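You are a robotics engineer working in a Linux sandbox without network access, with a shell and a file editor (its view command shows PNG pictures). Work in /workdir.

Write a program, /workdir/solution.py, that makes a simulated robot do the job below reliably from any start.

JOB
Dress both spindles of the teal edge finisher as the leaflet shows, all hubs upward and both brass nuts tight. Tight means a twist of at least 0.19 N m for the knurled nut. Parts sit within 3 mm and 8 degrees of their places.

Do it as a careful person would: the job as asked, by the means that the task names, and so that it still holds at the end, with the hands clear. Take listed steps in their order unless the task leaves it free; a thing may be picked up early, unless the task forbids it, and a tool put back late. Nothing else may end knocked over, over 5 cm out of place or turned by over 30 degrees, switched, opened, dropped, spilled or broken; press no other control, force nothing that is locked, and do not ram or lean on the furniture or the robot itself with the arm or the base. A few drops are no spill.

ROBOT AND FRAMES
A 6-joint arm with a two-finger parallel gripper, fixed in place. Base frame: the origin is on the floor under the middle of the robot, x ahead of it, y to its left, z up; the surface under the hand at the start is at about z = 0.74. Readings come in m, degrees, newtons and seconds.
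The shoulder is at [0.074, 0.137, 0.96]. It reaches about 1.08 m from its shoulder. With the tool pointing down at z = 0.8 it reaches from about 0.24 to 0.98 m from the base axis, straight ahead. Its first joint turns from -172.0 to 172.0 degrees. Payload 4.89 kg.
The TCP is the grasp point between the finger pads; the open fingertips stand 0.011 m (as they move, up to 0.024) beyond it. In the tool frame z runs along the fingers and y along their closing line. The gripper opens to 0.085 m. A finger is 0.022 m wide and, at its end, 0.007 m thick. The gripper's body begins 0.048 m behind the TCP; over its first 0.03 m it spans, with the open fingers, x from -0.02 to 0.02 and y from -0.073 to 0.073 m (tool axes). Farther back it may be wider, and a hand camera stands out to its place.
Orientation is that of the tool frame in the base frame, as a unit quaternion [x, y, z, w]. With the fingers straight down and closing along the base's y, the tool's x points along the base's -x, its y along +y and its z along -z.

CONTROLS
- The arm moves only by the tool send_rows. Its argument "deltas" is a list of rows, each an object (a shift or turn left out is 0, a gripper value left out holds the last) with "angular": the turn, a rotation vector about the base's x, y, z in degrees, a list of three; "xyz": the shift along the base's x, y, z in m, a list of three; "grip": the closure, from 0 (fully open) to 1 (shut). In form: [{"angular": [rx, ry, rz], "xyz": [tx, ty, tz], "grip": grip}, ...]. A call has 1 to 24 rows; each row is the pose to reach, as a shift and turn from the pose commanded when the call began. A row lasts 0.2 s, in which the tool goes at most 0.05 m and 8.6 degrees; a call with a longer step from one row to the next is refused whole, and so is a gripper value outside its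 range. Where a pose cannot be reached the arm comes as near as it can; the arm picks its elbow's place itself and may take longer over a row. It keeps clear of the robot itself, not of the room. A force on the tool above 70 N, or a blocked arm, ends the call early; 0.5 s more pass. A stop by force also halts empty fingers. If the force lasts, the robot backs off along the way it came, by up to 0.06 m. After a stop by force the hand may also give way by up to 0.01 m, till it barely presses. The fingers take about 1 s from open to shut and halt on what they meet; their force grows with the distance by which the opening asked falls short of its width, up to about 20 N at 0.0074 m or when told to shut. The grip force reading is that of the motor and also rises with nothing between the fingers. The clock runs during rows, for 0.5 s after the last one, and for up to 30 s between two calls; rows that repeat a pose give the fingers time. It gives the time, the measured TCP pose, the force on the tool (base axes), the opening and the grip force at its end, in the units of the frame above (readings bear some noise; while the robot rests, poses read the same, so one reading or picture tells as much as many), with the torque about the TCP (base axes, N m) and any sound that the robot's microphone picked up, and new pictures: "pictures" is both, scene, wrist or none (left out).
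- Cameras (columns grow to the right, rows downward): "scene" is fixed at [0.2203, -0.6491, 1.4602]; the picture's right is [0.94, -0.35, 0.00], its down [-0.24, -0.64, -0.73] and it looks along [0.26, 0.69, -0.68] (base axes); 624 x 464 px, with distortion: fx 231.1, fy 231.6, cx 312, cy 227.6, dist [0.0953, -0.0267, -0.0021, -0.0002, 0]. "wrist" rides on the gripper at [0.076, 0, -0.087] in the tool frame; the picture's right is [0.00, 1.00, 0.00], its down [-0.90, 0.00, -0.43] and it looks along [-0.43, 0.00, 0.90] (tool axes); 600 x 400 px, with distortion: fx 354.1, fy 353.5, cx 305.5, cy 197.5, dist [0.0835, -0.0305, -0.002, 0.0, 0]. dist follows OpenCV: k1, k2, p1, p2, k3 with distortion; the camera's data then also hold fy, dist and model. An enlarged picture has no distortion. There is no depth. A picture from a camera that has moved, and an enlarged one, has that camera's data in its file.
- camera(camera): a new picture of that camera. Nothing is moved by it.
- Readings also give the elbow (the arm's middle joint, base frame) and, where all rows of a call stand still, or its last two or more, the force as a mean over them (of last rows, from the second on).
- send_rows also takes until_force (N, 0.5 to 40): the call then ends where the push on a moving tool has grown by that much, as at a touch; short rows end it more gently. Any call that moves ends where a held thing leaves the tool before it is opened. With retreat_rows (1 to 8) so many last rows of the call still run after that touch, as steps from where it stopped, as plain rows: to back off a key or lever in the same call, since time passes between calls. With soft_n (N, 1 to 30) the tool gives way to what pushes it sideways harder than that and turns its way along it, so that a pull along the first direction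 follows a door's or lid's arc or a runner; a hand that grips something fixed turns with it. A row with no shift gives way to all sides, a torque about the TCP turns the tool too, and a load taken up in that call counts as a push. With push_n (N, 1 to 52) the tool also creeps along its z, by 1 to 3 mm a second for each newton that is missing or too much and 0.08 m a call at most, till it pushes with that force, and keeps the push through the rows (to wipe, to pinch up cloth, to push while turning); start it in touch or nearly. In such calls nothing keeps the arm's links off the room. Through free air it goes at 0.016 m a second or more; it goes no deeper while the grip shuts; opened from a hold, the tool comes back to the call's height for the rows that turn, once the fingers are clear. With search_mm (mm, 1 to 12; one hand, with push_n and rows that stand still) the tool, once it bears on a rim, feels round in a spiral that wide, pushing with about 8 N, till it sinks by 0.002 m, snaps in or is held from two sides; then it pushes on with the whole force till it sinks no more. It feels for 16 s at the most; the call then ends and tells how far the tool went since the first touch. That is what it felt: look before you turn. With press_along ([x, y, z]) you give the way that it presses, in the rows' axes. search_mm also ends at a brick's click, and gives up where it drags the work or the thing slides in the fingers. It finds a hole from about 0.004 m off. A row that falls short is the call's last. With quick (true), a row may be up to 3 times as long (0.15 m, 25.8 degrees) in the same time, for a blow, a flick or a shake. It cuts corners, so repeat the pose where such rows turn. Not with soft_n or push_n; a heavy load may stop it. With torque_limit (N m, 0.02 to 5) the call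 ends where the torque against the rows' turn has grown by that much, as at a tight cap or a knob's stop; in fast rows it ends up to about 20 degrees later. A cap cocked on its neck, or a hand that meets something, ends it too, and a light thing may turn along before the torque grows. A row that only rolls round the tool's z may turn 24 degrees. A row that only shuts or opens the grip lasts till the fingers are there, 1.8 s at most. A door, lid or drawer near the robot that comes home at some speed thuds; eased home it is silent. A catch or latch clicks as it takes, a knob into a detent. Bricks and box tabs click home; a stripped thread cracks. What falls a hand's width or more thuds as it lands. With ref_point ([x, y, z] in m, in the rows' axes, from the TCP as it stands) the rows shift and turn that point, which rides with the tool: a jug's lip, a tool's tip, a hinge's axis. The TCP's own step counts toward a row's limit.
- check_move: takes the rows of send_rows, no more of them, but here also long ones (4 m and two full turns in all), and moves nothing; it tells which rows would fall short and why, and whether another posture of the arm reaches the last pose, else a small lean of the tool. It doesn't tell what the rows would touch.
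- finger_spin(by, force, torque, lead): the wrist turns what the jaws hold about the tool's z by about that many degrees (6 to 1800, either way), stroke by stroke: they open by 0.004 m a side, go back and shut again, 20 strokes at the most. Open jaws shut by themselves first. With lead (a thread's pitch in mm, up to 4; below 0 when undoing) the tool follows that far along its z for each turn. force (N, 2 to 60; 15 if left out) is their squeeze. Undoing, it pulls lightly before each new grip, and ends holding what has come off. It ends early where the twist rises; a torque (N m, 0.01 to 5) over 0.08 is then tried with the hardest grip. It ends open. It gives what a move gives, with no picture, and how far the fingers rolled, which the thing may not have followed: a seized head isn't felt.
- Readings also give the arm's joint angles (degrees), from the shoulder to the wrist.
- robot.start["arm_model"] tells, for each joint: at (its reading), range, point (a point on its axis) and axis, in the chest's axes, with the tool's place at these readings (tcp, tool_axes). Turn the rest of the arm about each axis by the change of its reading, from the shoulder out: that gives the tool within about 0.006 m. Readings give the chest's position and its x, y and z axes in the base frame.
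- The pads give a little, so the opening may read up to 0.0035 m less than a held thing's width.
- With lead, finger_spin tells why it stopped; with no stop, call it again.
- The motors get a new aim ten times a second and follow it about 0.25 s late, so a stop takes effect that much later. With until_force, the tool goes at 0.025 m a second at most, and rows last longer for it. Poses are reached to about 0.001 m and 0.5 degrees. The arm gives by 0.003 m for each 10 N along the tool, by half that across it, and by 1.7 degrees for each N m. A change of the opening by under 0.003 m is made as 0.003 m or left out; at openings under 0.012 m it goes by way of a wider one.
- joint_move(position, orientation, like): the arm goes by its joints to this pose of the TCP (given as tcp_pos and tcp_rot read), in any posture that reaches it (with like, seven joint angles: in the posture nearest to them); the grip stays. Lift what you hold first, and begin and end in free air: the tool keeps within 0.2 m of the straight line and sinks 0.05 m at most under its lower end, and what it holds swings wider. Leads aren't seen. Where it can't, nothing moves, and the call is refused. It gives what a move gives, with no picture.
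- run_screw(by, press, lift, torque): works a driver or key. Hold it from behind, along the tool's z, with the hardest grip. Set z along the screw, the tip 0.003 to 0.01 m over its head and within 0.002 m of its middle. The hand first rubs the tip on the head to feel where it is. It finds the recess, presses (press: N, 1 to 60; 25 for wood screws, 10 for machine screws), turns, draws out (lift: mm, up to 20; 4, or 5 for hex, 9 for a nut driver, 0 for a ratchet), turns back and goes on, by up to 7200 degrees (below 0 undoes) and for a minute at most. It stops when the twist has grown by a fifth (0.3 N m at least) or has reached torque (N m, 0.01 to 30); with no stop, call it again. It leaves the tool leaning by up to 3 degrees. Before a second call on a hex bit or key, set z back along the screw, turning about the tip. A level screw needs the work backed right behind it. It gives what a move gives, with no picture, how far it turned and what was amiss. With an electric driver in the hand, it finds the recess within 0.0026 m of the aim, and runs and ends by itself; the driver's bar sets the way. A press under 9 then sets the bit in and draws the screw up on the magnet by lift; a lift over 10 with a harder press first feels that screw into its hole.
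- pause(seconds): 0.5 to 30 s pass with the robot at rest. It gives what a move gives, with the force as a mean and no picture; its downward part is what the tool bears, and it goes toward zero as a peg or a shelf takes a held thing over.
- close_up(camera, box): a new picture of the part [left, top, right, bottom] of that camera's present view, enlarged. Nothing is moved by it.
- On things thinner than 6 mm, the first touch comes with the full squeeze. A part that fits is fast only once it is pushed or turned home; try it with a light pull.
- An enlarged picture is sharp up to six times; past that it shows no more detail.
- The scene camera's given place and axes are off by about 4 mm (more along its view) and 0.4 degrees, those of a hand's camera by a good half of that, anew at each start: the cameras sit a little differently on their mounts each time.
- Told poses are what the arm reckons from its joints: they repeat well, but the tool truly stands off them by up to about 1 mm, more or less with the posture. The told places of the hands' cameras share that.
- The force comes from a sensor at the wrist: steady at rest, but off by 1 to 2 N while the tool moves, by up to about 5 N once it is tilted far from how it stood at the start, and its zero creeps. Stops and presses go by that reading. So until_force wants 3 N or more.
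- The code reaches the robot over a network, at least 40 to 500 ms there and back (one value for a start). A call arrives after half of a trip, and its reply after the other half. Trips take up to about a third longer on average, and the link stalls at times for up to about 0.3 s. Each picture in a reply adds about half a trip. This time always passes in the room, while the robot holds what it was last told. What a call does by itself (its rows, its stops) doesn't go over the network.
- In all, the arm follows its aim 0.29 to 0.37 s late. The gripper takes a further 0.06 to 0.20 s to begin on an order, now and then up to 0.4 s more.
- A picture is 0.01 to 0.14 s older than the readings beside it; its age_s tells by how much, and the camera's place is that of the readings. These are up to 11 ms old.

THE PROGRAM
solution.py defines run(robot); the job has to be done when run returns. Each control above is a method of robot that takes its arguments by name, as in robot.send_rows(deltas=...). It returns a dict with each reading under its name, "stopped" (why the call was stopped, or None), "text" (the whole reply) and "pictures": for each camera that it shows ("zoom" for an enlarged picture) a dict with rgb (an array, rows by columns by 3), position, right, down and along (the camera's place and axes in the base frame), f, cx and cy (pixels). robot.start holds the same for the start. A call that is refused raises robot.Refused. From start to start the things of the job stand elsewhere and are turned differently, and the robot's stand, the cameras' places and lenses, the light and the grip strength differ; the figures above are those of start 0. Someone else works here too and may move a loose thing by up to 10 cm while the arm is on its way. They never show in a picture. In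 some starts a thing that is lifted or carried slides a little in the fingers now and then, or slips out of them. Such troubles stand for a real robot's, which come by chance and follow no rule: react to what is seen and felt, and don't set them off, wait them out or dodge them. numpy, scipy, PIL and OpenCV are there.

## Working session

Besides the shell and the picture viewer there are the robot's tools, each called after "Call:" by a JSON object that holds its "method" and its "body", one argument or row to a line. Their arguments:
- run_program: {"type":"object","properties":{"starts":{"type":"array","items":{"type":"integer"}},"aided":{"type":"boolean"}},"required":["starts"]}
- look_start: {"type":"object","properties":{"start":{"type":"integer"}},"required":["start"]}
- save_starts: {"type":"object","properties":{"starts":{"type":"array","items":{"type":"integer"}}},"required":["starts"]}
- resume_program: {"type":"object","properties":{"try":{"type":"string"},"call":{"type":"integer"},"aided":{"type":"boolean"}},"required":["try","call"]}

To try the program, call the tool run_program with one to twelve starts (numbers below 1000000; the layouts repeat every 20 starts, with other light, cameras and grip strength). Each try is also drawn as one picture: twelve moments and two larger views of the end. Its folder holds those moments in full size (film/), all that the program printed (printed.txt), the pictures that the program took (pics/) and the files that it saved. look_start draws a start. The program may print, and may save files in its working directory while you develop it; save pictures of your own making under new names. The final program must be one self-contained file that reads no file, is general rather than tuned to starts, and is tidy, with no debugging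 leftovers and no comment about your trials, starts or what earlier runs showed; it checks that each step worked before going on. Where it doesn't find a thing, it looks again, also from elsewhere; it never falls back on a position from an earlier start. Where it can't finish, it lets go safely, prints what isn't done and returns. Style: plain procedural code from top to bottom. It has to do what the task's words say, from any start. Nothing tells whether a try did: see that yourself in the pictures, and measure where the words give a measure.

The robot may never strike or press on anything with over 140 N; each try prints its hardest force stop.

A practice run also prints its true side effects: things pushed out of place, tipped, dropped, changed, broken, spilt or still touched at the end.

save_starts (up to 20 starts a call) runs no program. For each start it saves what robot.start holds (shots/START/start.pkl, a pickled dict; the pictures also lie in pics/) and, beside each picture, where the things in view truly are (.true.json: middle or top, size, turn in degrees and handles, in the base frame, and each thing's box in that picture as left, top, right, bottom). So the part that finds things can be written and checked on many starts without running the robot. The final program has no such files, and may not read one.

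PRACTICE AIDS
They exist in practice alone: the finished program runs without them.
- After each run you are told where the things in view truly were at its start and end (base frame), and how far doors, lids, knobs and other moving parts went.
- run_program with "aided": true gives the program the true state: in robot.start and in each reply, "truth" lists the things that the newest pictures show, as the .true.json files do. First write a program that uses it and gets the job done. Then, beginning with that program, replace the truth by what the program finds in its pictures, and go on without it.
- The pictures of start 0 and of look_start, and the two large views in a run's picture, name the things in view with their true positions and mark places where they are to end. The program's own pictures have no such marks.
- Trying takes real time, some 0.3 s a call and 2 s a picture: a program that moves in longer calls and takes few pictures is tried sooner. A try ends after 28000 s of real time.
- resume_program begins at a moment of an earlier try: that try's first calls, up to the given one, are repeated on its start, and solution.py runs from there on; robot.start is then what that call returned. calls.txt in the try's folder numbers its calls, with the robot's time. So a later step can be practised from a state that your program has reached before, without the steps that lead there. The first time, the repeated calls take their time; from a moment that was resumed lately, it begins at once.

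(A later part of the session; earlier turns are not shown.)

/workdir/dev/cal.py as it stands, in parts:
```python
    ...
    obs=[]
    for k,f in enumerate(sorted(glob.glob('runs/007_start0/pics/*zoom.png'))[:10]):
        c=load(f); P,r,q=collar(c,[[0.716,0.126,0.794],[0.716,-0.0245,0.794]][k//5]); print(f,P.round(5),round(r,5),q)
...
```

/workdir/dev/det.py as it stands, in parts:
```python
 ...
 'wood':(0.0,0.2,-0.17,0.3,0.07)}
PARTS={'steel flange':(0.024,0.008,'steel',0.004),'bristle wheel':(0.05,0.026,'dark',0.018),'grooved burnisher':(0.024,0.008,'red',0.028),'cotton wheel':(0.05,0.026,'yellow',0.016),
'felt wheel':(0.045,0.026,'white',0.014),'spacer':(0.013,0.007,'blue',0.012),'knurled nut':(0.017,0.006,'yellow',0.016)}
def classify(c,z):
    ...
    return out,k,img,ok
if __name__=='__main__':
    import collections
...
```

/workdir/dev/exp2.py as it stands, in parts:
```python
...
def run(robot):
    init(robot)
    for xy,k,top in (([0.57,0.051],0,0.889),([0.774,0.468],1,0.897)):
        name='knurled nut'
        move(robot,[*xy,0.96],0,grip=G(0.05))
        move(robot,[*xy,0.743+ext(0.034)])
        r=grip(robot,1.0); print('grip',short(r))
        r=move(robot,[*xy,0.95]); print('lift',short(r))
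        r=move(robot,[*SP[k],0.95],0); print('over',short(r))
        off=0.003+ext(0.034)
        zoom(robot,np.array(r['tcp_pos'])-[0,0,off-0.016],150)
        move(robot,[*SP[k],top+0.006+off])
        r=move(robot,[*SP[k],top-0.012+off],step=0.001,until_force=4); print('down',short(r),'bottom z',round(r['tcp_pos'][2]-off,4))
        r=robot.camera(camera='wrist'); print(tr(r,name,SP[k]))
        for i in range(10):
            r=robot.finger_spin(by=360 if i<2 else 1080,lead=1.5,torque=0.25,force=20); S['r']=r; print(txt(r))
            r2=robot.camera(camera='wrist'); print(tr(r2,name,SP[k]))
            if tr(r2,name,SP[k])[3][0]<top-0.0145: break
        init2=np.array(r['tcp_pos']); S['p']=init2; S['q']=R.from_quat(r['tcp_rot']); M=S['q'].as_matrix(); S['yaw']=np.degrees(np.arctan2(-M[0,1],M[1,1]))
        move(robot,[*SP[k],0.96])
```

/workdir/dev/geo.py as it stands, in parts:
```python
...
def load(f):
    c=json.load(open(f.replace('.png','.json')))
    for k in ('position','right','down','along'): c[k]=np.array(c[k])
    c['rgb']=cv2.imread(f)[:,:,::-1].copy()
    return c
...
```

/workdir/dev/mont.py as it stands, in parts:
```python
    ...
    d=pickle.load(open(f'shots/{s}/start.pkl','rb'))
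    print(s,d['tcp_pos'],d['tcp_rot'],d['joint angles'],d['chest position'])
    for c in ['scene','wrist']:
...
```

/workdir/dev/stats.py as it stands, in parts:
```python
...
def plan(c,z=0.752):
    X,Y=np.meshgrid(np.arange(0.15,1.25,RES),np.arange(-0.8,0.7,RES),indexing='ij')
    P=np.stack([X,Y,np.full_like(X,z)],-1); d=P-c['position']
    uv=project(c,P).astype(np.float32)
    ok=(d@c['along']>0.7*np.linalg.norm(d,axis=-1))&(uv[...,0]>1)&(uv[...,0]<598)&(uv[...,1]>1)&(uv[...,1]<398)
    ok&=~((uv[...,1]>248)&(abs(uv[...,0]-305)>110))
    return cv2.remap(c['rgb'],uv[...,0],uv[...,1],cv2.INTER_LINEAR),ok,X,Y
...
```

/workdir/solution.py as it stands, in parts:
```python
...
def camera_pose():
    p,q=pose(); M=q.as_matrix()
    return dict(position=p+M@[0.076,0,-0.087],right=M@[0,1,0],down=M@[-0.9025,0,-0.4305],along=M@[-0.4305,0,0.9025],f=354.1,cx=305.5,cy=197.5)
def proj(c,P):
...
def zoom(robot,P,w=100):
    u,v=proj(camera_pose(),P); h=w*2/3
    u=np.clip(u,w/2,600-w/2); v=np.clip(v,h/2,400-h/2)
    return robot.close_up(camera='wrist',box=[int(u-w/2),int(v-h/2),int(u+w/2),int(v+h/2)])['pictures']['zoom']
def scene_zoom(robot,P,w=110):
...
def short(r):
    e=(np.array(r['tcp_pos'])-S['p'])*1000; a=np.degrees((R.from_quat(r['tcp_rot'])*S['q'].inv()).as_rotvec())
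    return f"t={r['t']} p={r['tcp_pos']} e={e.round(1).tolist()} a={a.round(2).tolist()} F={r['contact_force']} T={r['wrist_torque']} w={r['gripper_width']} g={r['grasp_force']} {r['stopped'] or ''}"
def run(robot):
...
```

View /workdir/dev/a.png

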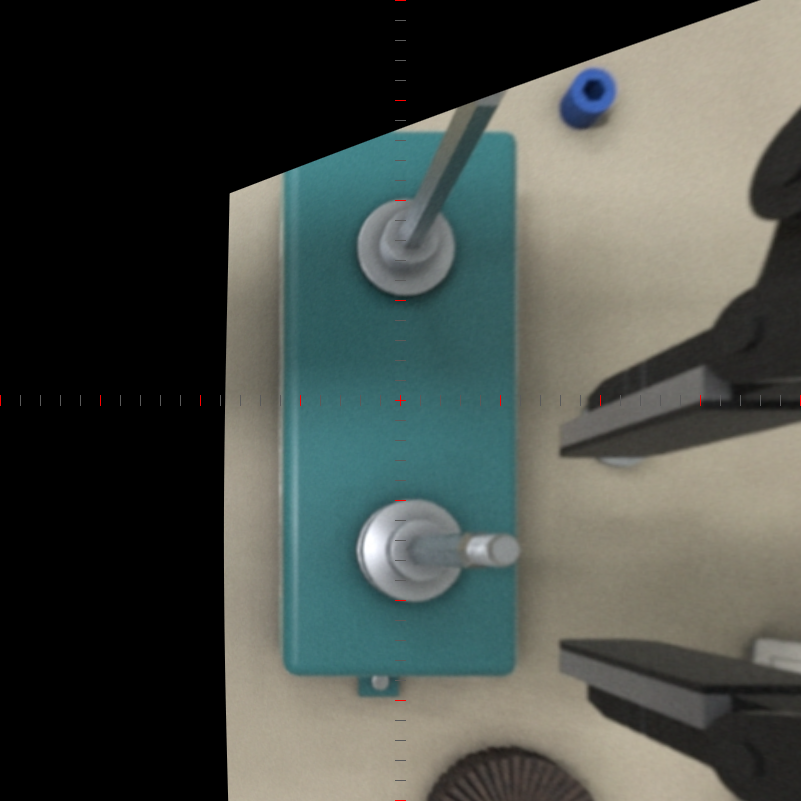

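View /workdir/dev/b.png

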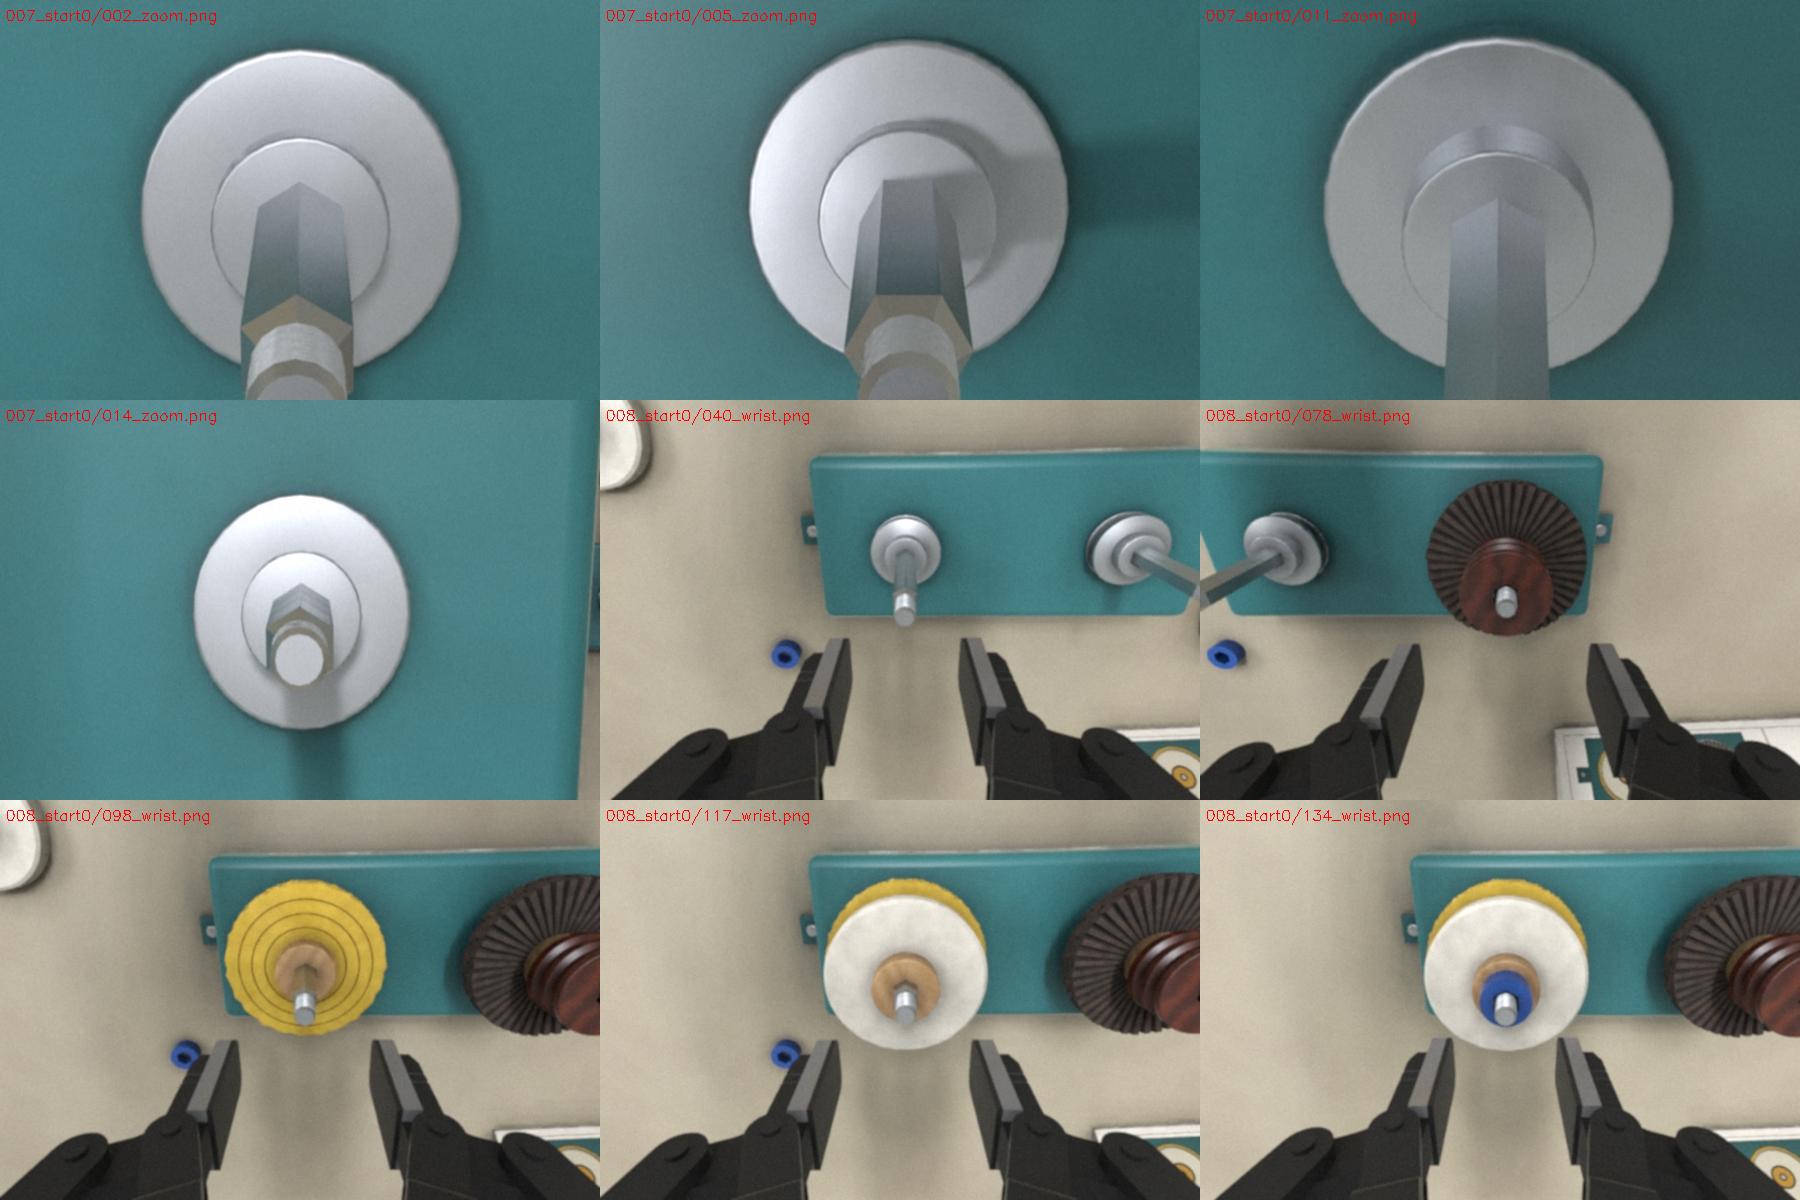

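```bash
cd /workdir && cat > dev/main.py <<'E'
"""Dresses both spindles of the edge finisher as its leaflet shows.

Lengths are in m and angles in degrees, in the base frame. The hand's pose is
[x, y, z, yaw, tilt]: at yaw 0 the fingers close along y and the camera is on the
robot's side; a positive tilt points the fingers away from the camera's side.
"""
from collections import namedtuple
from itertools import combinations
from types import SimpleNamespace

import cv2
import numpy as np
from scipy.ndimage import gaussian_filter1d
from scipy.optimize import least_squares
from scipy.spatial.transform import Rotation

# radius, disc: of the widest piece; hub: radius where it is gripped;
# grip: height of the fingertips over the part's underside.
Part = namedtuple('Part', 'radius disc hub height grip colour')
PARTS = {
    'flange': Part(0.024, 0.004, 0.014, 0.014, 0.0055, 'steel'),
    'bristle wheel': Part(0.050, 0.018, 0.018, 0.030, 0.0195, 'dark'),
    'burnisher': Part(0.024, 0.028, 0.024, 0.028, 0.0120, 'red'),
    'cotton wheel': Part(0.050, 0.016, 0.018, 0.028, 0.0175, 'yellow'),
    'felt wheel': Part(0.045, 0.014, 0.018, 0.026, 0.0155, 'white'),
    'spacer': Part(0.013, 0.012, 0.013, 0.012, 0.0015, 'blue'),
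    'nut': Part(0.017, 0.016, 0.017, 0.016, 0.0030, 'yellow'),
}
STEPS = [('flange', 'left'), ('flange', 'right'), ('bristle wheel', 'left'), ('burnisher', 'left'),
         ('cotton wheel', 'right'), ('felt wheel', 'right'), ('spacer', 'right'),
         ('nut', 'left'), ('nut', 'right')]
HEX_BORE, ROUND_BORE = 0.00635, 0.0053      # from the middle to the wall
NUT_TWIST, NUT_PITCH = 0.28, 1.5            # N m, mm

# The finisher; heights are over the table.
HOUSING_HALF = np.array([0.060, 0.138])
HOUSING_TOP, COLLAR_LEVEL, FIRST_SEAT = 0.050, 0.0525, 0.062
COLLAR_RADIUS, SPINDLE_GAP = 0.0238, 0.150
TIP = {'left': 0.149, 'right': 0.157}

# The robot.
FULL_OPENING, PALM = 0.0852, 0.048
SHOULDER = np.array([0.06, 0.0, 0.96])
ARM_LENGTH, ARM_OFFSET, WRIST_LINK, HAND_LENGTH = 0.805, 0.127, 0.100, 0.242
CARRY, SURVEY = 0.225, 0.380                # heights of the TCP over the table

# The map of the table, and colours against the table's own:
# log brightness, log red/green, log blue/green, spread of brightness, spread of hue.
CELL = 0.002
CORNER = np.array([0.2, -0.8])
GRID = CORNER + CELL * np.stack(np.mgrid[0:520, 0:750], -1)
COLOURS = {
    'table': (0.0, 0.0, 0.0, 0.25, 0.025),
    'steel': (-0.1, -0.07, 0.12, 0.3, 0.04),
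    'white': (0.3, -0.03, 0.07, 0.08, 0.03),
    'dark': (-1.1, 0.06, 0.05, 0.3, 0.07),
    'yellow': (-0.3, 0.15, -0.8, 0.4, 0.2),
    'red': (-0.85, 0.36, 0.0, 0.3, 0.12),
    'blue': (-0.5, -0.4, 0.62, 0.4, 0.17),
    'teal': (-0.35, -0.64, 0.15, 0.4, 0.14),
    'wood': (0.0, 0.2, -0.17, 0.3, 0.07),
}


class Setback(Exception):
    """A step did not work."""


# ---------------------------------------------------------------- moving

def orientation(yaw, tilt):
    return Rotation.from_euler('ZY', [yaw, 180 - tilt], degrees=True)


def direction(angle):
    return np.stack([np.cos(np.radians(angle)), np.sin(np.radians(angle))], -1)


def wrap(angle, period):
    return (angle + period / 2) % period - period / 2


def bearing(xy):
    return np.degrees(np.arctan2(xy[1] - SHOULDER[1], xy[0] - SHOULDER[0]))


def finger_reach(opening):
    """How far the fingertips stand beyond the TCP."""
    return np.interp(opening, [0, 0.013, 0.0255, 0.0384, 0.0516, 0.0684, 0.0852],
                     [0.0243, 0.0247, 0.0243, 0.0233, 0.0211, 0.0173, 0.0113])


def wrist_joint(pose):
    """Where the forearm ends at this pose, and how far that is from the shoulder."""
    axis = orientation(*pose[3:]).apply([0, 0, 1])
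    centre = pose[:3] - HAND_LENGTH * axis - SHOULDER
    swing = np.arcsin(ARM_OFFSET / max(np.hypot(*centre[:2]), ARM_OFFSET))
    sideways = np.r_[direction(np.degrees(np.arctan2(centre[1], centre[0]) - swing) + 90), 0]
    link = np.cross(sideways, axis)
    joint = centre + WRIST_LINK * link / np.linalg.norm(link)
    return SHOULDER + joint, np.linalg.norm(joint - ARM_OFFSET * sideways)


def in_reach(pose):
    return wrist_joint(np.asarray(pose))[1] < ARM_LENGTH


def take_over_pose(job):
    """Takes the measured pose for the commanded one."""
    job.rotation = Rotation.from_quat(job.reading['tcp_rot'])
    axes, joints = job.rotation.as_matrix(), job.reading['joint angles']
    rough = joints[0] - joints[-1]
    yaw = rough + wrap(np.degrees(np.arctan2(-axes[0, 1], axes[1, 1])) - rough, 360)
    tilt = np.degrees(np.arctan2(axes[:2, 2] @ direction(yaw), -axes[2, 2]))
    job.pose = np.r_[job.reading['tcp_pos'], yaw, tilt]


def move(job, goal, step=0.04, touch=None):
    """Goes straight to a pose. Returns False if a touch of so many newtons ended the move."""
    start, goal = job.pose, np.array(goal, float)
    way = goal - start
    count = int(np.ceil(max(np.linalg.norm(way[:3]) / step, np.linalg.norm(way[3:]) / 7, 1)))
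    poses = [*np.linspace(start, goal, count + 1)[1:], goal]
    guard = {'until_force': touch} if touch else {}
    for first in range(0, len(poses), 24):
        batch = poses[first:first + 24]
        rows = [{'xyz': (pose[:3] - job.pose[:3]).tolist(),
                 'angular': (orientation(*pose[3:]) * job.rotation.inv()).as_rotvec(degrees=True).tolist()}
                for pose in batch]
        job.reading = job.robot.send_rows(deltas=rows, **guard)
        job.pose = batch[-1]
        reached, stopped = np.array(job.reading['tcp_pos']), job.reading['stopped']
        touched = bool(touch and stopped and 'as much as was asked' in stopped)
        if touched:
            job.pose = start + way * ((reached - start[:3]) @ way[:3]) / (way[:3] @ way[:3])
        elif stopped or np.linalg.norm(reached - job.pose[:3]) > 0.005:
            take_over_pose(job)
            raise Setback(stopped or 'the arm fell short of a pose')
        job.rotation = orientation(*job.pose[3:])
        if touched:
            return False
    return True


def move_to_height(job, z, **how):
    return move(job, np.r_[job.pose[:2], z, job.pose[3:]], **how)


def rise(job):
    if job.pose[2] < job.table + CARRY - 0.001:
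        move_to_height(job, job.table + CARRY, step=0.025)


def set_opening(job, opening):
    closure = float(np.clip(1 - opening / FULL_OPENING, 0, 1))
    job.reading = job.robot.send_rows(deltas=[{'grip': closure}])


def holds(job, kind):
    return -0.004 < job.reading['gripper_width'] - 2 * PARTS[kind].hub < 0.002 and job.reading['grasp_force'] > 5


# ---------------------------------------------------------------- the hand's camera

def as_view(picture):
    return SimpleNamespace(
        rgb=picture['rgb'].astype(np.float32), position=np.array(picture['position']),
        axes=np.array([picture['right'], picture['down'], picture['along']]),
        focal=np.array([picture['f'], picture.get('fy', picture['f'])]),
        centre=np.array([picture['cx'], picture['cy']]), dist=picture.get('dist', np.zeros(5)))


def corrected(view, error):
    """The view with its camera shifted and turned, in its own axes, by the mount's error."""
    return SimpleNamespace(**{**vars(view), 'position': view.position + error[:3] @ view.axes,
                              'axes': Rotation.from_rotvec(error[3:]).as_matrix() @ view.axes})


def project(view, points):
    local = (points - view.position) @ view.axes.T
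    x, y = local[..., 0] / local[..., 2], local[..., 1] / local[..., 2]
    k1, k2, p1, p2, k3 = view.dist
    r2 = x * x + y * y
    radial = 1 + r2 * (k1 + r2 * (k2 + r2 * k3))
    return view.centre + view.focal * np.stack([x * radial + 2 * p1 * x * y + p2 * (r2 + 2 * x * x),
                                                y * radial + 2 * p2 * x * y + p1 * (r2 + 2 * y * y)], -1)


def sample(view, points):
    """The picture's colours at a grid of points in the room."""
    pixels = project(view, points).astype(np.float32)
    return cv2.remap(view.rgb, pixels[..., 0], pixels[..., 1], cv2.INTER_LINEAR, borderMode=cv2.BORDER_REPLICATE)


def along_sight(view, point, z):
    """The point at height z that the camera sees in the same place."""
    return view.position + (point - view.position) * (z - view.position[2]) / (point[2] - view.position[2])


def wide_view(job):
    return corrected(as_view(job.robot.camera(camera='wrist')['pictures']['wrist']), job.camera_error)


def close_view(job, point, radius):
    """An enlarged picture of what lies within that radius of a point."""
    tool = Rotation.from_quat(job.reading['tcp_rot'])
    camera = corrected(SimpleNamespace(**{
        **vars(job.camera), 'position': job.reading['tcp_pos'] + tool.apply(job.camera.position),
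        'axes': tool.apply(job.camera.axes)}), job.camera_error)
    size = np.array(camera.rgb.shape[1::-1])
    half = size / size[1] * np.clip(camera.focal[0] * radius / np.linalg.norm(point - camera.position), 34, 190)
    middle = np.clip(project(camera, point), half, size - half)
    box = [int(edge) for edge in np.r_[middle - half, middle + half]]
    return corrected(as_view(job.robot.close_up(camera='wrist', box=box)['pictures']['zoom']), job.camera_error)


# ---------------------------------------------------------------- outlines in enlarged pictures

def circle(radius):
    normals = direction(np.arange(0, 360, 6))
    return SimpleNamespace(points=radius * normals, normals=normals, spins=[0])


def hexagon(apothem):
    """A hexagon with a corner on its x axis."""
    angles = np.repeat(np.arange(30, 360, 60), 9)
    along = np.tile(np.linspace(-0.45, 0.45, 9), 6)[:, None]
    return SimpleNamespace(points=apothem * (direction(angles) + along * direction(angles + 90)),
                           normals=direction(angles), spins=np.arange(-30, 30, 4))


def bore(kind):
    return circle(ROUND_BORE) if kind == 'nut' else hexagon(HEX_BORE)


def in_room(face, flat, origin=1):
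    """Puts flat points on a face [x, y, z, yaw, pitch, spin]; with origin 0, flat directions."""
    axes = Rotation.from_euler('ZYZ', face[3:], degrees=True).as_matrix()
    return origin * face[:3] + flat @ axes[:, :2].T


def search_outline(view, outline, face, reach):
    """Slides and spins an outline within a face's plane. Returns the best face and its match, up to 1."""
    pixel = 0.00015
    slack = int(reach / pixel)
    half = slack + int(np.linalg.norm(outline.points, axis=1).max() / pixel) + 2
    image = sample(view, in_room(face, pixel * np.stack(np.mgrid[-half:half + 1, -half:half + 1], -1)))
    dx, dy = np.gradient(cv2.GaussianBlur(np.sqrt(image + 4), (0, 0), 1.3), axis=(0, 1))
    energy = (dx * dx + dy * dy).sum(2)
    edges = ((dx + 1j * dy) ** 2).sum(2) / (energy + 6 * np.median(energy) + 1e-5)
    best, best_match = face, -1
    for spin in outline.spins:
        turn = complex(*direction(spin))
        match = np.zeros((2 * slack + 1, 2 * slack + 1))
        for point, normal in zip(outline.points @ [1, 1j] * turn / pixel, outline.normals @ [1, 1j] * turn):
            i, j = half - slack + round(point.real), half - slack + round(point.imag)
            match += (edges[i:i + 2 * slack + 1, j:j + 2 * slack + 1] / normal ** 2).real / len(outline.points)
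        if match.max() > best_match:
            shift = pixel * (np.array(np.unravel_index(match.argmax(), match.shape)) - slack)
            best, best_match = np.r_[in_room(face, shift), face[3:5], face[5] + spin], match.max()
    return best, best_match


def fit_outline(view, outline, face, rise_by=0.0, pitch_by=0.0):
    """Fits an outline to the edges near it; its height and pitch may change by about so much.

    Returns the face and the share of the outline that lies on an edge.
    """
    freedom = np.array([0.01, 0.01, rise_by, 0, pitch_by, 20 * (len(outline.spins) > 1)])
    tangents = outline.normals @ [[0, 1], [-1, 0]]
    guess, change = face, np.zeros(6)
    for span in (0.0009, 0.0006, 0.0004):
        points, normals, along = in_room(face, outline.points), *(
            in_room(face, flat, 0) for flat in (outline.normals, tangents))
        steps = np.arange(-span - 0.0003, span + 0.0003, 0.00002)
        lines = points[:, None] + normals[:, None] * steps[:, None]
        profile = sum(sample(view, lines + shift * along[:, None]) for shift in np.linspace(-3e-4, 3e-4, 5))
        slope = np.linalg.norm(gaussian_filter1d(profile, 4, axis=1, order=1), axis=2) * (abs(steps) <= span)
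        found = project(view, lines[np.arange(len(lines)), slope.argmax(1)])
        across = (project(view, points + 1e-4 * along) - project(view, points)) @ [[0, 1], [-1, 0]]
        across /= np.linalg.norm(across, axis=1)[:, None]

        def misfit(trial):
            model = project(view, in_room(guess + freedom * trial, outline.points))
            return np.r_[((model - found) * across).sum(1), trial]

        solution = least_squares(misfit, change, loss='cauchy', f_scale=1.0)
        change = solution.x
        face = guess + freedom * change
    return face, np.mean(abs(solution.fun[:-6]) < 1.3)


def measure_bore(job, kind, top, reach):
    """The top face of a part that lies flat near this point, or None."""
    view = close_view(job, top, reach + 0.009)
    face, match = search_outline(view, bore(kind), np.r_[top, 0, 0, 0], reach)
    face, share = fit_outline(view, bore(kind), face)
    return face if match > 0.45 and share > 0.6 else None


# ---------------------------------------------------------------- the map of the table

def disc_kernel(inner, outer):
    count = int(outer / CELL) + 1
    distance = CELL * np.hypot(*np.mgrid[-count:count + 1, -count:count + 1])
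    return ((distance >= inner) & (distance <= outer)).astype(np.uint8)


def share_around(mask, seen, inner, outer):
    """For each cell, the share of a ring around it that the mask covers."""
    kernel = disc_kernel(inner, outer) / disc_kernel(inner, outer).sum()
    covered, visible = (cv2.filter2D(layer.astype(np.float32), -1, kernel) for layer in (mask, seen))
    return covered / np.maximum(visible, 0.75)


def distance_from(xy):
    return np.hypot(GRID[..., 0] - xy[0], GRID[..., 1] - xy[1])


def cells(points):
    index = np.round((points[..., :2] - CORNER) / CELL).astype(int)
    return tuple(np.moveaxis(np.clip(index, 0, np.array(GRID.shape[:2]) - 1), -1, 0))


def on_housing(job, xy, margin=0.0):
    middle = (job.spindles['left'] + job.spindles['right']) / 2
    local = (xy - middle) @ direction(job.facing + np.array([0, 90])).T
    return (abs(local) < HOUSING_HALF + margin).all(-1)


def colour_chart(job):
    """Takes a picture with the fingers open and sorts the map's cells by their colour."""
    view, level = wide_view(job), job.table + 0.015
    points = np.dstack([GRID, np.full(GRID.shape[:2], level)])
    local, pixels = (points - view.position) @ view.axes.T, project(view, points)
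    seen = local[..., 2] > 0.7 * np.linalg.norm(local, axis=2)
    seen &= ((pixels > 1) & (pixels < np.array(view.rgb.shape[1::-1]) - 2)).all(2)
    seen &= (local[..., 1] < 0.14 * local[..., 2]) | (abs(local[..., 0]) < 0.3 * local[..., 2])
    view.rgb = cv2.GaussianBlur(view.rgb, (0, 0), 0.8)
    red, green, blue = np.moveaxis(np.log(cv2.GaussianBlur(sample(view, points), (0, 0), 0.7) + 6), 2, 0)
    tone = np.dstack([(red + green + blue) / 3, red - green, blue - green])
    tone -= np.median(tone[seen & (tone[..., 2] < 0) & (abs(tone[..., 1]) < 0.15)], 0)
    plain = (seen & (np.hypot(tone[..., 1], tone[..., 2]) < 0.05) & (abs(tone[..., 0]) < 0.6)).astype(np.float32)
    shade = cv2.GaussianBlur(np.dstack([tone * plain[..., None], plain]), (0, 0), 20)
    tone -= shade[..., :3] / (shade[..., 3:] + 0.002)
    costs = [((tone[..., 0] - light) / spread) ** 2 + ((tone[..., 1:] - np.float32(hue)) ** 2).sum(2) / tint ** 2
             + 2 * np.log(spread * tint * tint) for light, *hue, spread, tint in COLOURS.values()]
    nearest = np.argmin(costs, 0)
    masks = {name: seen & (nearest == index) for index, name in enumerate(COLOURS)}
    return SimpleNamespace(view=view, level=level, seen=seen, masks=masks)


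def round_patches(chart, colour, ground, inner, radius):
    """Round patches of a colour that lie on the ground mask, as (point, score) pairs."""
    own = chart.masks[colour] | chart.masks['white'] & (colour == 'steel')
    around = share_around(1.0 * ground - own, chart.seen, radius + 0.005, radius + 0.015)
    score = cv2.GaussianBlur(share_around(own, chart.seen, inner, radius - 0.002) * around, (0, 0), 1.5)
    patches = []
    while score.max() > 0.25 and len(patches) < 6:
        xy = GRID[np.unravel_index(score.argmax(), score.shape)]
        patches.append((np.r_[xy, chart.level], float(score.max())))
        score[distance_from(xy) < 2 * radius] = 0
    return patches


def note_leaflet(job, chart):
    """Marks large white areas as the leaflet's board."""
    contours, _ = cv2.findContours(chart.masks['white'].astype(np.uint8), cv2.RETR_EXTERNAL, cv2.CHAIN_APPROX_SIMPLE)
    for contour in contours:
        if cv2.contourArea(contour) * CELL ** 2 > 0.012:
            cv2.fillConvexPoly(job.leaflet, cv2.convexHull(contour), 1)


def note_parts(job, chart):
    """Adds the loose parts that a chart shows to the list, or renews their entries."""
    sight = along_sight(chart.view, np.dstack([GRID, np.full(GRID.shape[:2], chart.level)]).reshape(-1, 3)[0], 0)
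    ground = chart.masks['table'] | chart.masks['teal'] & on_housing(job, GRID, 0.05)
    for kind in {kind for kind, _ in job.to_do}:
        part = PARTS[kind]
        inner = part.hub + 0.008 if 'wheel' in kind else 0.007
        for point, score in round_patches(chart, part.colour, ground, inner, part.radius):
            floor = job.table + HOUSING_TOP
            if not on_housing(job, along_sight(chart.view, point, floor + 0.7 * part.disc)[:2]):
                floor = job.table
            xy = along_sight(chart.view, point, floor + 0.7 * part.disc)[:2]
            sight = np.array([along_sight(chart.view, point, job.table + z)[:2] for z in np.arange(0.05, 0.17, 0.01)])
            if job.leaflet[cells(xy)] or any(
                    np.linalg.norm(sight - spindle, axis=1).min() < 0.015 for spindle in job.spindles.values()):
                continue
            entry = next((old for old in job.loose
                          if old.kind == kind and np.linalg.norm(old.xy - xy) < part.radius + 0.015), None)
            if entry is None:
                job.loose.append(SimpleNamespace(kind=kind, xy=xy, floor=floor, score=score, misses=0))
            elif score > entry.score - 0.2:
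                entry.xy, entry.floor, entry.score = xy, floor, max(score, entry.score)


def forget_gone_parts(job, chart):
    """Drops the entries whose place a chart shows as bare table."""
    job.loose = [entry for entry in job.loose
                 if chart.masks['table'][distance_from(entry.xy) < PARTS[entry.kind].radius].mean() < 0.8]


def sweep(job, attempt):
    """Charts the table from above; each attempt looks from other places."""
    yaw, shift = [(0, 0), (45, 0.07), (-45, -0.07)][attempt % 3]
    rise(job)
    set_opening(job, FULL_OPENING)
    move(job, np.r_[pulled_into_reach([*job.pose[:2], job.table + SURVEY, job.pose[3], 0])])
    charts = []
    for row, (x, tilt) in enumerate([(0.37, 0), (0.57, 0), (0.73, 10)]):
        for y in [-0.33, -0.04, 0.25][::(-1) ** row]:
            move(job, pulled_into_reach([x, y + shift, job.table + SURVEY, yaw, tilt]))
            charts.append(colour_chart(job))
    return charts


def list_parts(job, charts):
    for chart in charts:
        note_parts(job, chart)
    for chart in charts:
        forget_gone_parts(job, chart)


def pulled_into_reach(pose):
    pose = np.array(pose, float)
    while not in_reach(pose) and np.linalg.norm(pose[:2] - SHOULDER[:2]) > 0.4:
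        pose[:2] -= 0.005 * direction(bearing(pose))
    return pose


def height_map(job, leave_out=None):
    """How high things stand on each cell; 0 where the table is free."""
    heights = job.leaflet * (job.table + np.minimum(1.4 * CELL * np.cumsum(job.leaflet, 0) + 0.015, 0.27))
    blocks = [(on_housing(job, GRID), job.table + HOUSING_TOP + 0.003)]
    for side, spindle in job.spindles.items():
        distance, top = distance_from(spindle), job.table + FIRST_SEAT
        lug = spindle + 0.48 * (spindle - job.spindles['left' if side == 'right' else 'right'])
        blocks += [(distance < 0.008, job.table + TIP[side]), (distance < COLLAR_RADIUS, top),
                   (distance_from(lug) < 0.016, job.table + 0.01)]
        for part in (PARTS[kind] for kind in job.dressed[side]):
            blocks += [(distance < part.radius, top + part.disc), (distance < part.hub, top + part.height)]
            top += part.height
    blocks += [(distance_from(entry.xy) < PARTS[entry.kind].radius + 0.004, entry.floor + PARTS[entry.kind].height)
               for entry in job.loose if entry.score > 0.4
               and (leave_out is None or np.linalg.norm(entry.xy - leave_out) > 0.025)]
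    for mask, top in blocks:
        heights[mask] = np.maximum(heights[mask], top)
    return heights.astype(np.float32)


def free_spot(job):
    """A roomy place near the hand, within the stretch of table that the things stand on."""
    room = CELL * cv2.distanceTransform((height_map(job) == 0).astype(np.uint8), cv2.DIST_L2, 5)
    reach = distance_from(SHOULDER)
    allowed = ((GRID > job.bounds[0]) & (GRID < job.bounds[1])).all(2) & (reach > 0.42) & (reach < 0.8)
    merit = np.where(allowed, np.minimum(room, 0.15) - 0.03 * distance_from(job.pose), -1)
    return GRID[np.unravel_index(merit.argmax(), merit.shape)]


# ---------------------------------------------------------------- finding the finisher

def find_spindles(job, charts):
    """Takes the best pair of steel collars on teal for the spindles."""
    pairs = []
    for chart in charts:
        collars = [(along_sight(chart.view, point, job.table + COLLAR_LEVEL)[:2], score) for point, score
                   in round_patches(chart, 'steel', chart.masks['teal'], 0.005, COLLAR_RADIUS + 0.002)]
        pairs += [(a[1] + b[1], a[0], b[0]) for a, b in combinations(collars, 2)
                  if abs(np.linalg.norm(a[0] - b[0]) - SPINDLE_GAP) < 0.012 and not job.leaflet[cells(a[0])]]
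    if not pairs:
        raise Setback('the finisher is not to be seen')
    _, *best = max(pairs, key=lambda pair: pair[0])
    set_spindles(job, *sorted(best, key=lambda xy: -xy[1]))


def set_spindles(job, left, right):
    job.spindles = {'left': left, 'right': right}
    job.facing = np.degrees(np.arctan2(right[0] - left[0], left[1] - right[1]))


def feel_table(job):
    """Measures the table's height by a light touch."""
    spot = free_spot(job)
    move(job, [*spot, job.table + CARRY, bearing(spot), 0])
    move_to_height(job, job.table + 0.08, step=0.02)
    if move_to_height(job, job.table - 0.01, step=0.003, touch=4):
        raise Setback('no table under the hand')
    height = job.pose[2] - finger_reach(job.reading['gripper_width'])
    rise(job)
    if abs(height - job.table) > 0.012:
        raise Setback('something lies on the place for feeling the table')
    job.table = height


def calibrate(job):
    """Sights both collars from several sides, and solves for their places and the camera mount's error."""
    level, sightings = job.table + COLLAR_LEVEL, []
    job.camera_error = np.zeros(6)
    for index, side in enumerate(job.spindles):
        centre = np.r_[job.spindles[side], level]
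        for turn, ahead, height in [(0, 0.05, 0.33), (-100, 0, 0.2), (0, -0.07, 0.2), (100, 0, 0.2)][::(-1) ** index]:
            yaw = bearing(centre) + turn
            move(job, pulled_into_reach([*centre[:2] + ahead * direction(yaw), job.table + height, yaw, 0]))
            view = close_view(job, centre, COLLAR_RADIUS + 0.012)
            face, match = search_outline(view, circle(COLLAR_RADIUS), np.r_[centre, 0, 0, 0], 0.012)
            face, share = fit_outline(view, circle(COLLAR_RADIUS), face, rise_by=0.005)
            if match > 0.4 and share > 0.5:
                sightings.append((view, index, project(view, face[:3])))

    def misfit(unknown):
        errors = [unknown[:3] / 0.002, unknown[3:6] / 0.004]
        for view, which, pixel in sightings:
            point = np.r_[unknown[6 + 2 * which:8 + 2 * which], level]
            per_pixel = np.linalg.norm(point - view.position) / view.focal
            errors.append((project(corrected(view, unknown[:6]), point) - pixel) * per_pixel / 0.00015)
        return np.concatenate(errors)

    if len(sightings) < 7:
        raise Setback('the collars of the spindles are not seen well')
    solution = least_squares(misfit, np.r_[np.zeros(6), job.spindles['left'], job.spindles['right']], x_scale=0.001)
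    left, right = solution.x[6:8], solution.x[8:]
    if abs(solution.fun[6:]).max() > 6 or abs(np.linalg.norm(left - right) - SPINDLE_GAP) > 0.002:
        raise Setback('the sightings of the collars disagree')
    job.camera_error = solution.x[:6]
    set_spindles(job, left, right)


def get_bearings(job):
    for attempt in range(3):
        try:
            charts = sweep(job, attempt)
            for chart in charts:
                note_leaflet(job, chart)
            find_spindles(job, charts)
            list_parts(job, charts)
            places = [*job.spindles.values(), *(entry.xy for entry in job.loose if entry.score > 0.55)]
            job.bounds = np.min(places, 0), np.max(places, 0)
            feel_table(job)
            calibrate(job)
            return
        except Setback as setback:
            print('Looking again:', setback)
    raise Setback('the finisher could not be located')


# ---------------------------------------------------------------- picking up

def find_part(job, kind):
    """Looks closely at a loose part of this kind. Returns its entry and its top face."""
    sweeps = 0
    for _ in range(10):
        entry = max((entry for entry in job.loose if entry.kind == kind),
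                    key=lambda entry: entry.score - 0.2 * entry.misses, default=None)
        if entry is None or entry.score - 0.2 * entry.misses < 0.2:
            if sweeps == 3:
                break
            list_parts(job, sweep(job, sweeps))
            sweeps += 1
            continue
        aim = entry.xy
        yaw = bearing(aim) + [0, 70, -70][entry.misses % 3]
        move(job, pulled_into_reach([*aim, job.table + CARRY, yaw, 0]))
        set_opening(job, FULL_OPENING)
        list_parts(job, [colour_chart(job)])
        if any(entry is other for other in job.loose):
            face = measure_bore(job, kind, np.r_[entry.xy, entry.floor + PARTS[kind].height], 0.009)
            if face is not None:
                entry.xy = face[:2]
                return entry, face
            entry.misses += 1
    raise Setback(f'no {kind} is to be seen')


def hand_points(opening):
    """Points on the underside of the hand, in the tool frame."""
    tip, half = finger_reach(opening), opening / 2
    outline = [(0.011, half, tip), (0.011, half + 0.007, tip), (0.012, half + 0.012, tip - 0.02),
               (0.018, half + 0.024, tip - 0.032), (0.02, half + 0.035, tip - 0.045), (0.02, 0.073, -PALM),
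               (0.02, 0.045, -PALM), (0.02, 0.015, -PALM)]
    points = [(a * x, b * y, z) for x, y, z in outline for a in (-1, 0, 1) for b in (-1, 1)]
    points += [(x, y, -0.068) for x in (-0.06, -0.045, 0.05, 0.065, 0.08, 0.095) for y in (-0.018, 0, 0.018)]
    points += [(*radius * direction(angle), z) for radius, z in ((0.04, -0.075), (0.05, -0.14), (0.07, -0.19))
               for angle in range(0, 360, 15)]
    return np.array(points)


def grasp_pose(kind, xy, floor, yaw, tilt):
    """The pose that has the hub between the pads and their lowest corner at the part's grip height."""
    part, slope = PARTS[kind], np.radians(abs(tilt))
    edge = 0.011 * (1 if tilt >= 0 else -1)
    inset = np.clip(0.002 / max(np.tan(slope), 1e-6), 0.0025, 0.011 * np.cos(slope))
    corner = np.r_[xy - np.sign(edge) * inset * direction(yaw), floor + part.grip]
    return np.r_[corner - orientation(yaw, tilt).apply([edge, 0, finger_reach(2 * part.hub)]), yaw, tilt]


def plan_grasp(job, entry):
    """The grasp that is in reach, keeps best clear of everything else and is upright if it can be."""
    heights = height_map(job, leave_out=entry.xy)
    margins = [(cv2.dilate(heights, disc_kernel(0, margin)), penalty) for margin, penalty
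               in ((0.002, 3000), (0.005, 300), (0.008, 60), (0.012, 15), (0.02, 10))]
    hand, plans = hand_points(2 * PARTS[entry.kind].hub + 0.012), []
    for tilt in (0, 10, 20, 27, 33, 39, 45, -10, -20, -30):
        for turn in range(-165, 151, 10):
            pose = grasp_pose(entry.kind, entry.xy, entry.floor, bearing(entry.xy) + turn + 5, tilt)
            if not (in_reach(pose) and in_reach(np.r_[pose[:2], job.table + CARRY, pose[3:]])):
                continue
            points = np.vstack([pose[:3] + orientation(*pose[3:]).apply(hand), wrist_joint(pose)[0] - [0, 0, 0.07]])
            cost = sum(penalty for layer, penalty in margins if (layer[cells(points)] > points[:, 2]).any())
            plans.append((cost + 100 * (tilt != 0) + abs(tilt) + 0.1 * abs(turn), pose))
    if not plans:
        raise Setback(f'the {entry.kind} is out of reach')
    return min(plans, key=lambda plan: plan[0])[1]


def pick_up(job, kind):
    """Lifts a loose part. Returns its bore's turn against the hand."""
    part = PARTS[kind]
    entry, face = find_part(job, kind)
    pose = plan_grasp(job, entry)
    move(job, np.r_[pose[:2], job.table + CARRY, pose[3:]])
    set_opening(job, 2 * part.hub + 0.012)
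    if not move(job, pose, step=0.005, touch=5) and job.pose[2] > pose[2] + 0.002:
        raise Setback(f'the hand met something on its way to the {kind}')
    if pose[4] == 0:
        face = measure_bore(job, kind, face[:3], 0.005)
        if face is None:
            raise Setback(f'the {kind} is not between the fingers')
        move(job, job.pose + np.r_[face[:2] - job.reading['tcp_pos'][:2], 0, 0, 0])
    set_opening(job, 0)
    if not holds(job, kind):
        raise Setback(f'the fingers did not close on the {kind}')
    job.loose = [other for other in job.loose if np.linalg.norm(other.xy - entry.xy) > 0.025]
    job.held = SimpleNamespace(kind=kind, drop=job.reading['tcp_pos'][2] - entry.floor, spin=face[5] - pose[3])
    rise(job)


def let_go(job):
    set_opening(job, job.reading['gripper_width'] + 0.013)
    job.held = None


def put_down(job):
    """Sets the held part on a free spot of the table."""
    held, spot = job.held, free_spot(job)
    rise(job)
    offset = grasp_pose(held.kind, np.zeros(2), 0, bearing(spot), job.pose[4])[:2]
    move(job, [*spot + offset, job.table + CARRY, bearing(spot), job.pose[4]])
    move_to_height(job, job.table + held.drop + 0.06, step=0.02)
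    if move_to_height(job, job.table + held.drop - 0.012, step=0.003, touch=4):
        raise Setback(f'the {held.kind} did not come to rest on the table')
    let_go(job)
    job.loose.append(SimpleNamespace(kind=held.kind, xy=spot, floor=job.table, score=2.0, misses=0))
    rise(job)


# ---------------------------------------------------------------- dressing a spindle

def seat_height(job, side):
    return job.table + FIRST_SEAT + sum(PARTS[kind].height for kind in job.dressed[side])


def measure_held(job):
    """The top face of the part in the fingers."""
    kind = job.held.kind
    top = np.array(job.reading['tcp_pos']) + [0, 0, PARTS[kind].height - job.held.drop]
    view = close_view(job, top, 0.02)
    guesses = [search_outline(view, bore(kind), np.r_[top - [0, 0, sag], job.pose[3], pitch, 0], 0.008)
               for sag in (0, 0.005) for pitch in (0, -8, 8)]
    face, match = max(guesses, key=lambda guess: guess[1])
    face, share = fit_outline(view, bore(kind), face, rise_by=0.004, pitch_by=8)
    if match < 0.4 or share < 0.6:
        raise Setback(f'the {kind} does not sit well in the fingers')
    return face


def line_up(job, side):
    """Brings the held part level over a spindle, with its bore turned to suit."""
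    held, spindle = job.held, job.spindles[side]
    yaw = bearing(spindle)
    if held.kind != 'nut':
        yaw += wrap(job.facing - held.spin - yaw, 60)
    move(job, [*spindle, job.table + CARRY, yaw, job.pose[4]])
    for _ in range(4):
        face = measure_held(job)
        held.drop = job.reading['tcp_pos'][2] - face[2] + PARTS[held.kind].height
        turn = 0 if held.kind == 'nut' else wrap(job.facing - face[3] - face[5], 60)
        lean = face[4] if abs(face[4]) > 1.5 else 0
        move(job, job.pose + np.r_[spindle - face[:2], 0, turn, lean])
        if abs(turn) < 2 and lean == 0:
            return
    raise Setback(f'the {held.kind} keeps shifting in the fingers')


def slide_on(job, side):
    """Lowers the lined-up part down the spindle, trying other turns where the hexagon holds it up."""
    held, tip, yaw = job.held, job.table + TIP[side], job.pose[3]
    rest = tip - 0.0055 if held.kind == 'nut' else seat_height(job, side)
    lowest = max(rest + held.drop - 0.004, tip - PALM + 0.003)
    for turn in (7, -7, 14, -14, 21, -21, 28, -28, None):
        move_to_height(job, lowest, step=0.003, touch=5)
        if job.pose[2] < max(rest + held.drop + 0.0025, lowest + 0.001):
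            return
        if job.pose[2] - held.drop > tip - 0.004 or turn is None:
            raise Setback(f'the {held.kind} does not go on the spindle')
        move_to_height(job, job.pose[2] + 0.002)
        move(job, np.r_[job.pose[:3], yaw + turn, job.pose[4]])


def tighten(job, side):
    """Runs the nut that rests on the spindle's tip down until it is tight."""
    let_go(job)
    move(job, [*job.spindles[side], job.pose[2], job.pose[3], 0])
    for _ in range(5):
        job.reading = job.robot.finger_spin(by=1080, lead=NUT_PITCH, torque=NUT_TWIST, force=20)
        take_over_pose(job)
        if 'rose to the torque' in (job.reading['stopped'] or ''):
            return
    raise Setback('the nut does not come tight')


def height_on_spindle(job, kind, side):
    """The height of the underside of a part of this kind on the spindle, or None."""
    part, spindle, seat = PARTS[kind], job.spindles[side], seat_height(job, side)
    yaw = bearing(spindle)
    move(job, [*spindle - 0.03 * direction(yaw), job.table + CARRY, yaw, 0])
    set_opening(job, FULL_OPENING)
    view = close_view(job, np.r_[spindle, seat + part.height], 0.04)
    return seat


def dress(job, kind, side):
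    for _ in range(8):
        try:
            if job.held is None:
                pick_up(job, kind)
            if job.pose[4] != 0:
                put_down(job)
                continue
            line_up(job, side)
            slide_on(job, side)
            if kind == 'nut':
                tighten(job, side)
            else:
                let_go(job)
            rise(job)
            height = height_on_spindle(job, kind, side)
            if height is not None and abs(height - seat_height(job, side)) < 0.002:
                job.dressed[side].append(kind)
                return
        except Setback as setback:
            print('Trying again:', setback)
            back_off(job)
    raise Setback(f'the {kind} could not be fitted on the {side} spindle')


def back_off(job):
    """Leaves the hand empty and raised."""
    if job.held is not None and holds(job, job.held.kind):
        rise(job)
        put_down(job)
    else:
        let_go(job)
        rise(job)


def run(robot):
    job = SimpleNamespace(robot=robot, reading=robot.start, table=0.74, camera_error=np.zeros(6), held=None,
                          leaflet=np.zeros(GRID.shape[:2], np.uint8), loose=[], to_do=list(STEPS),
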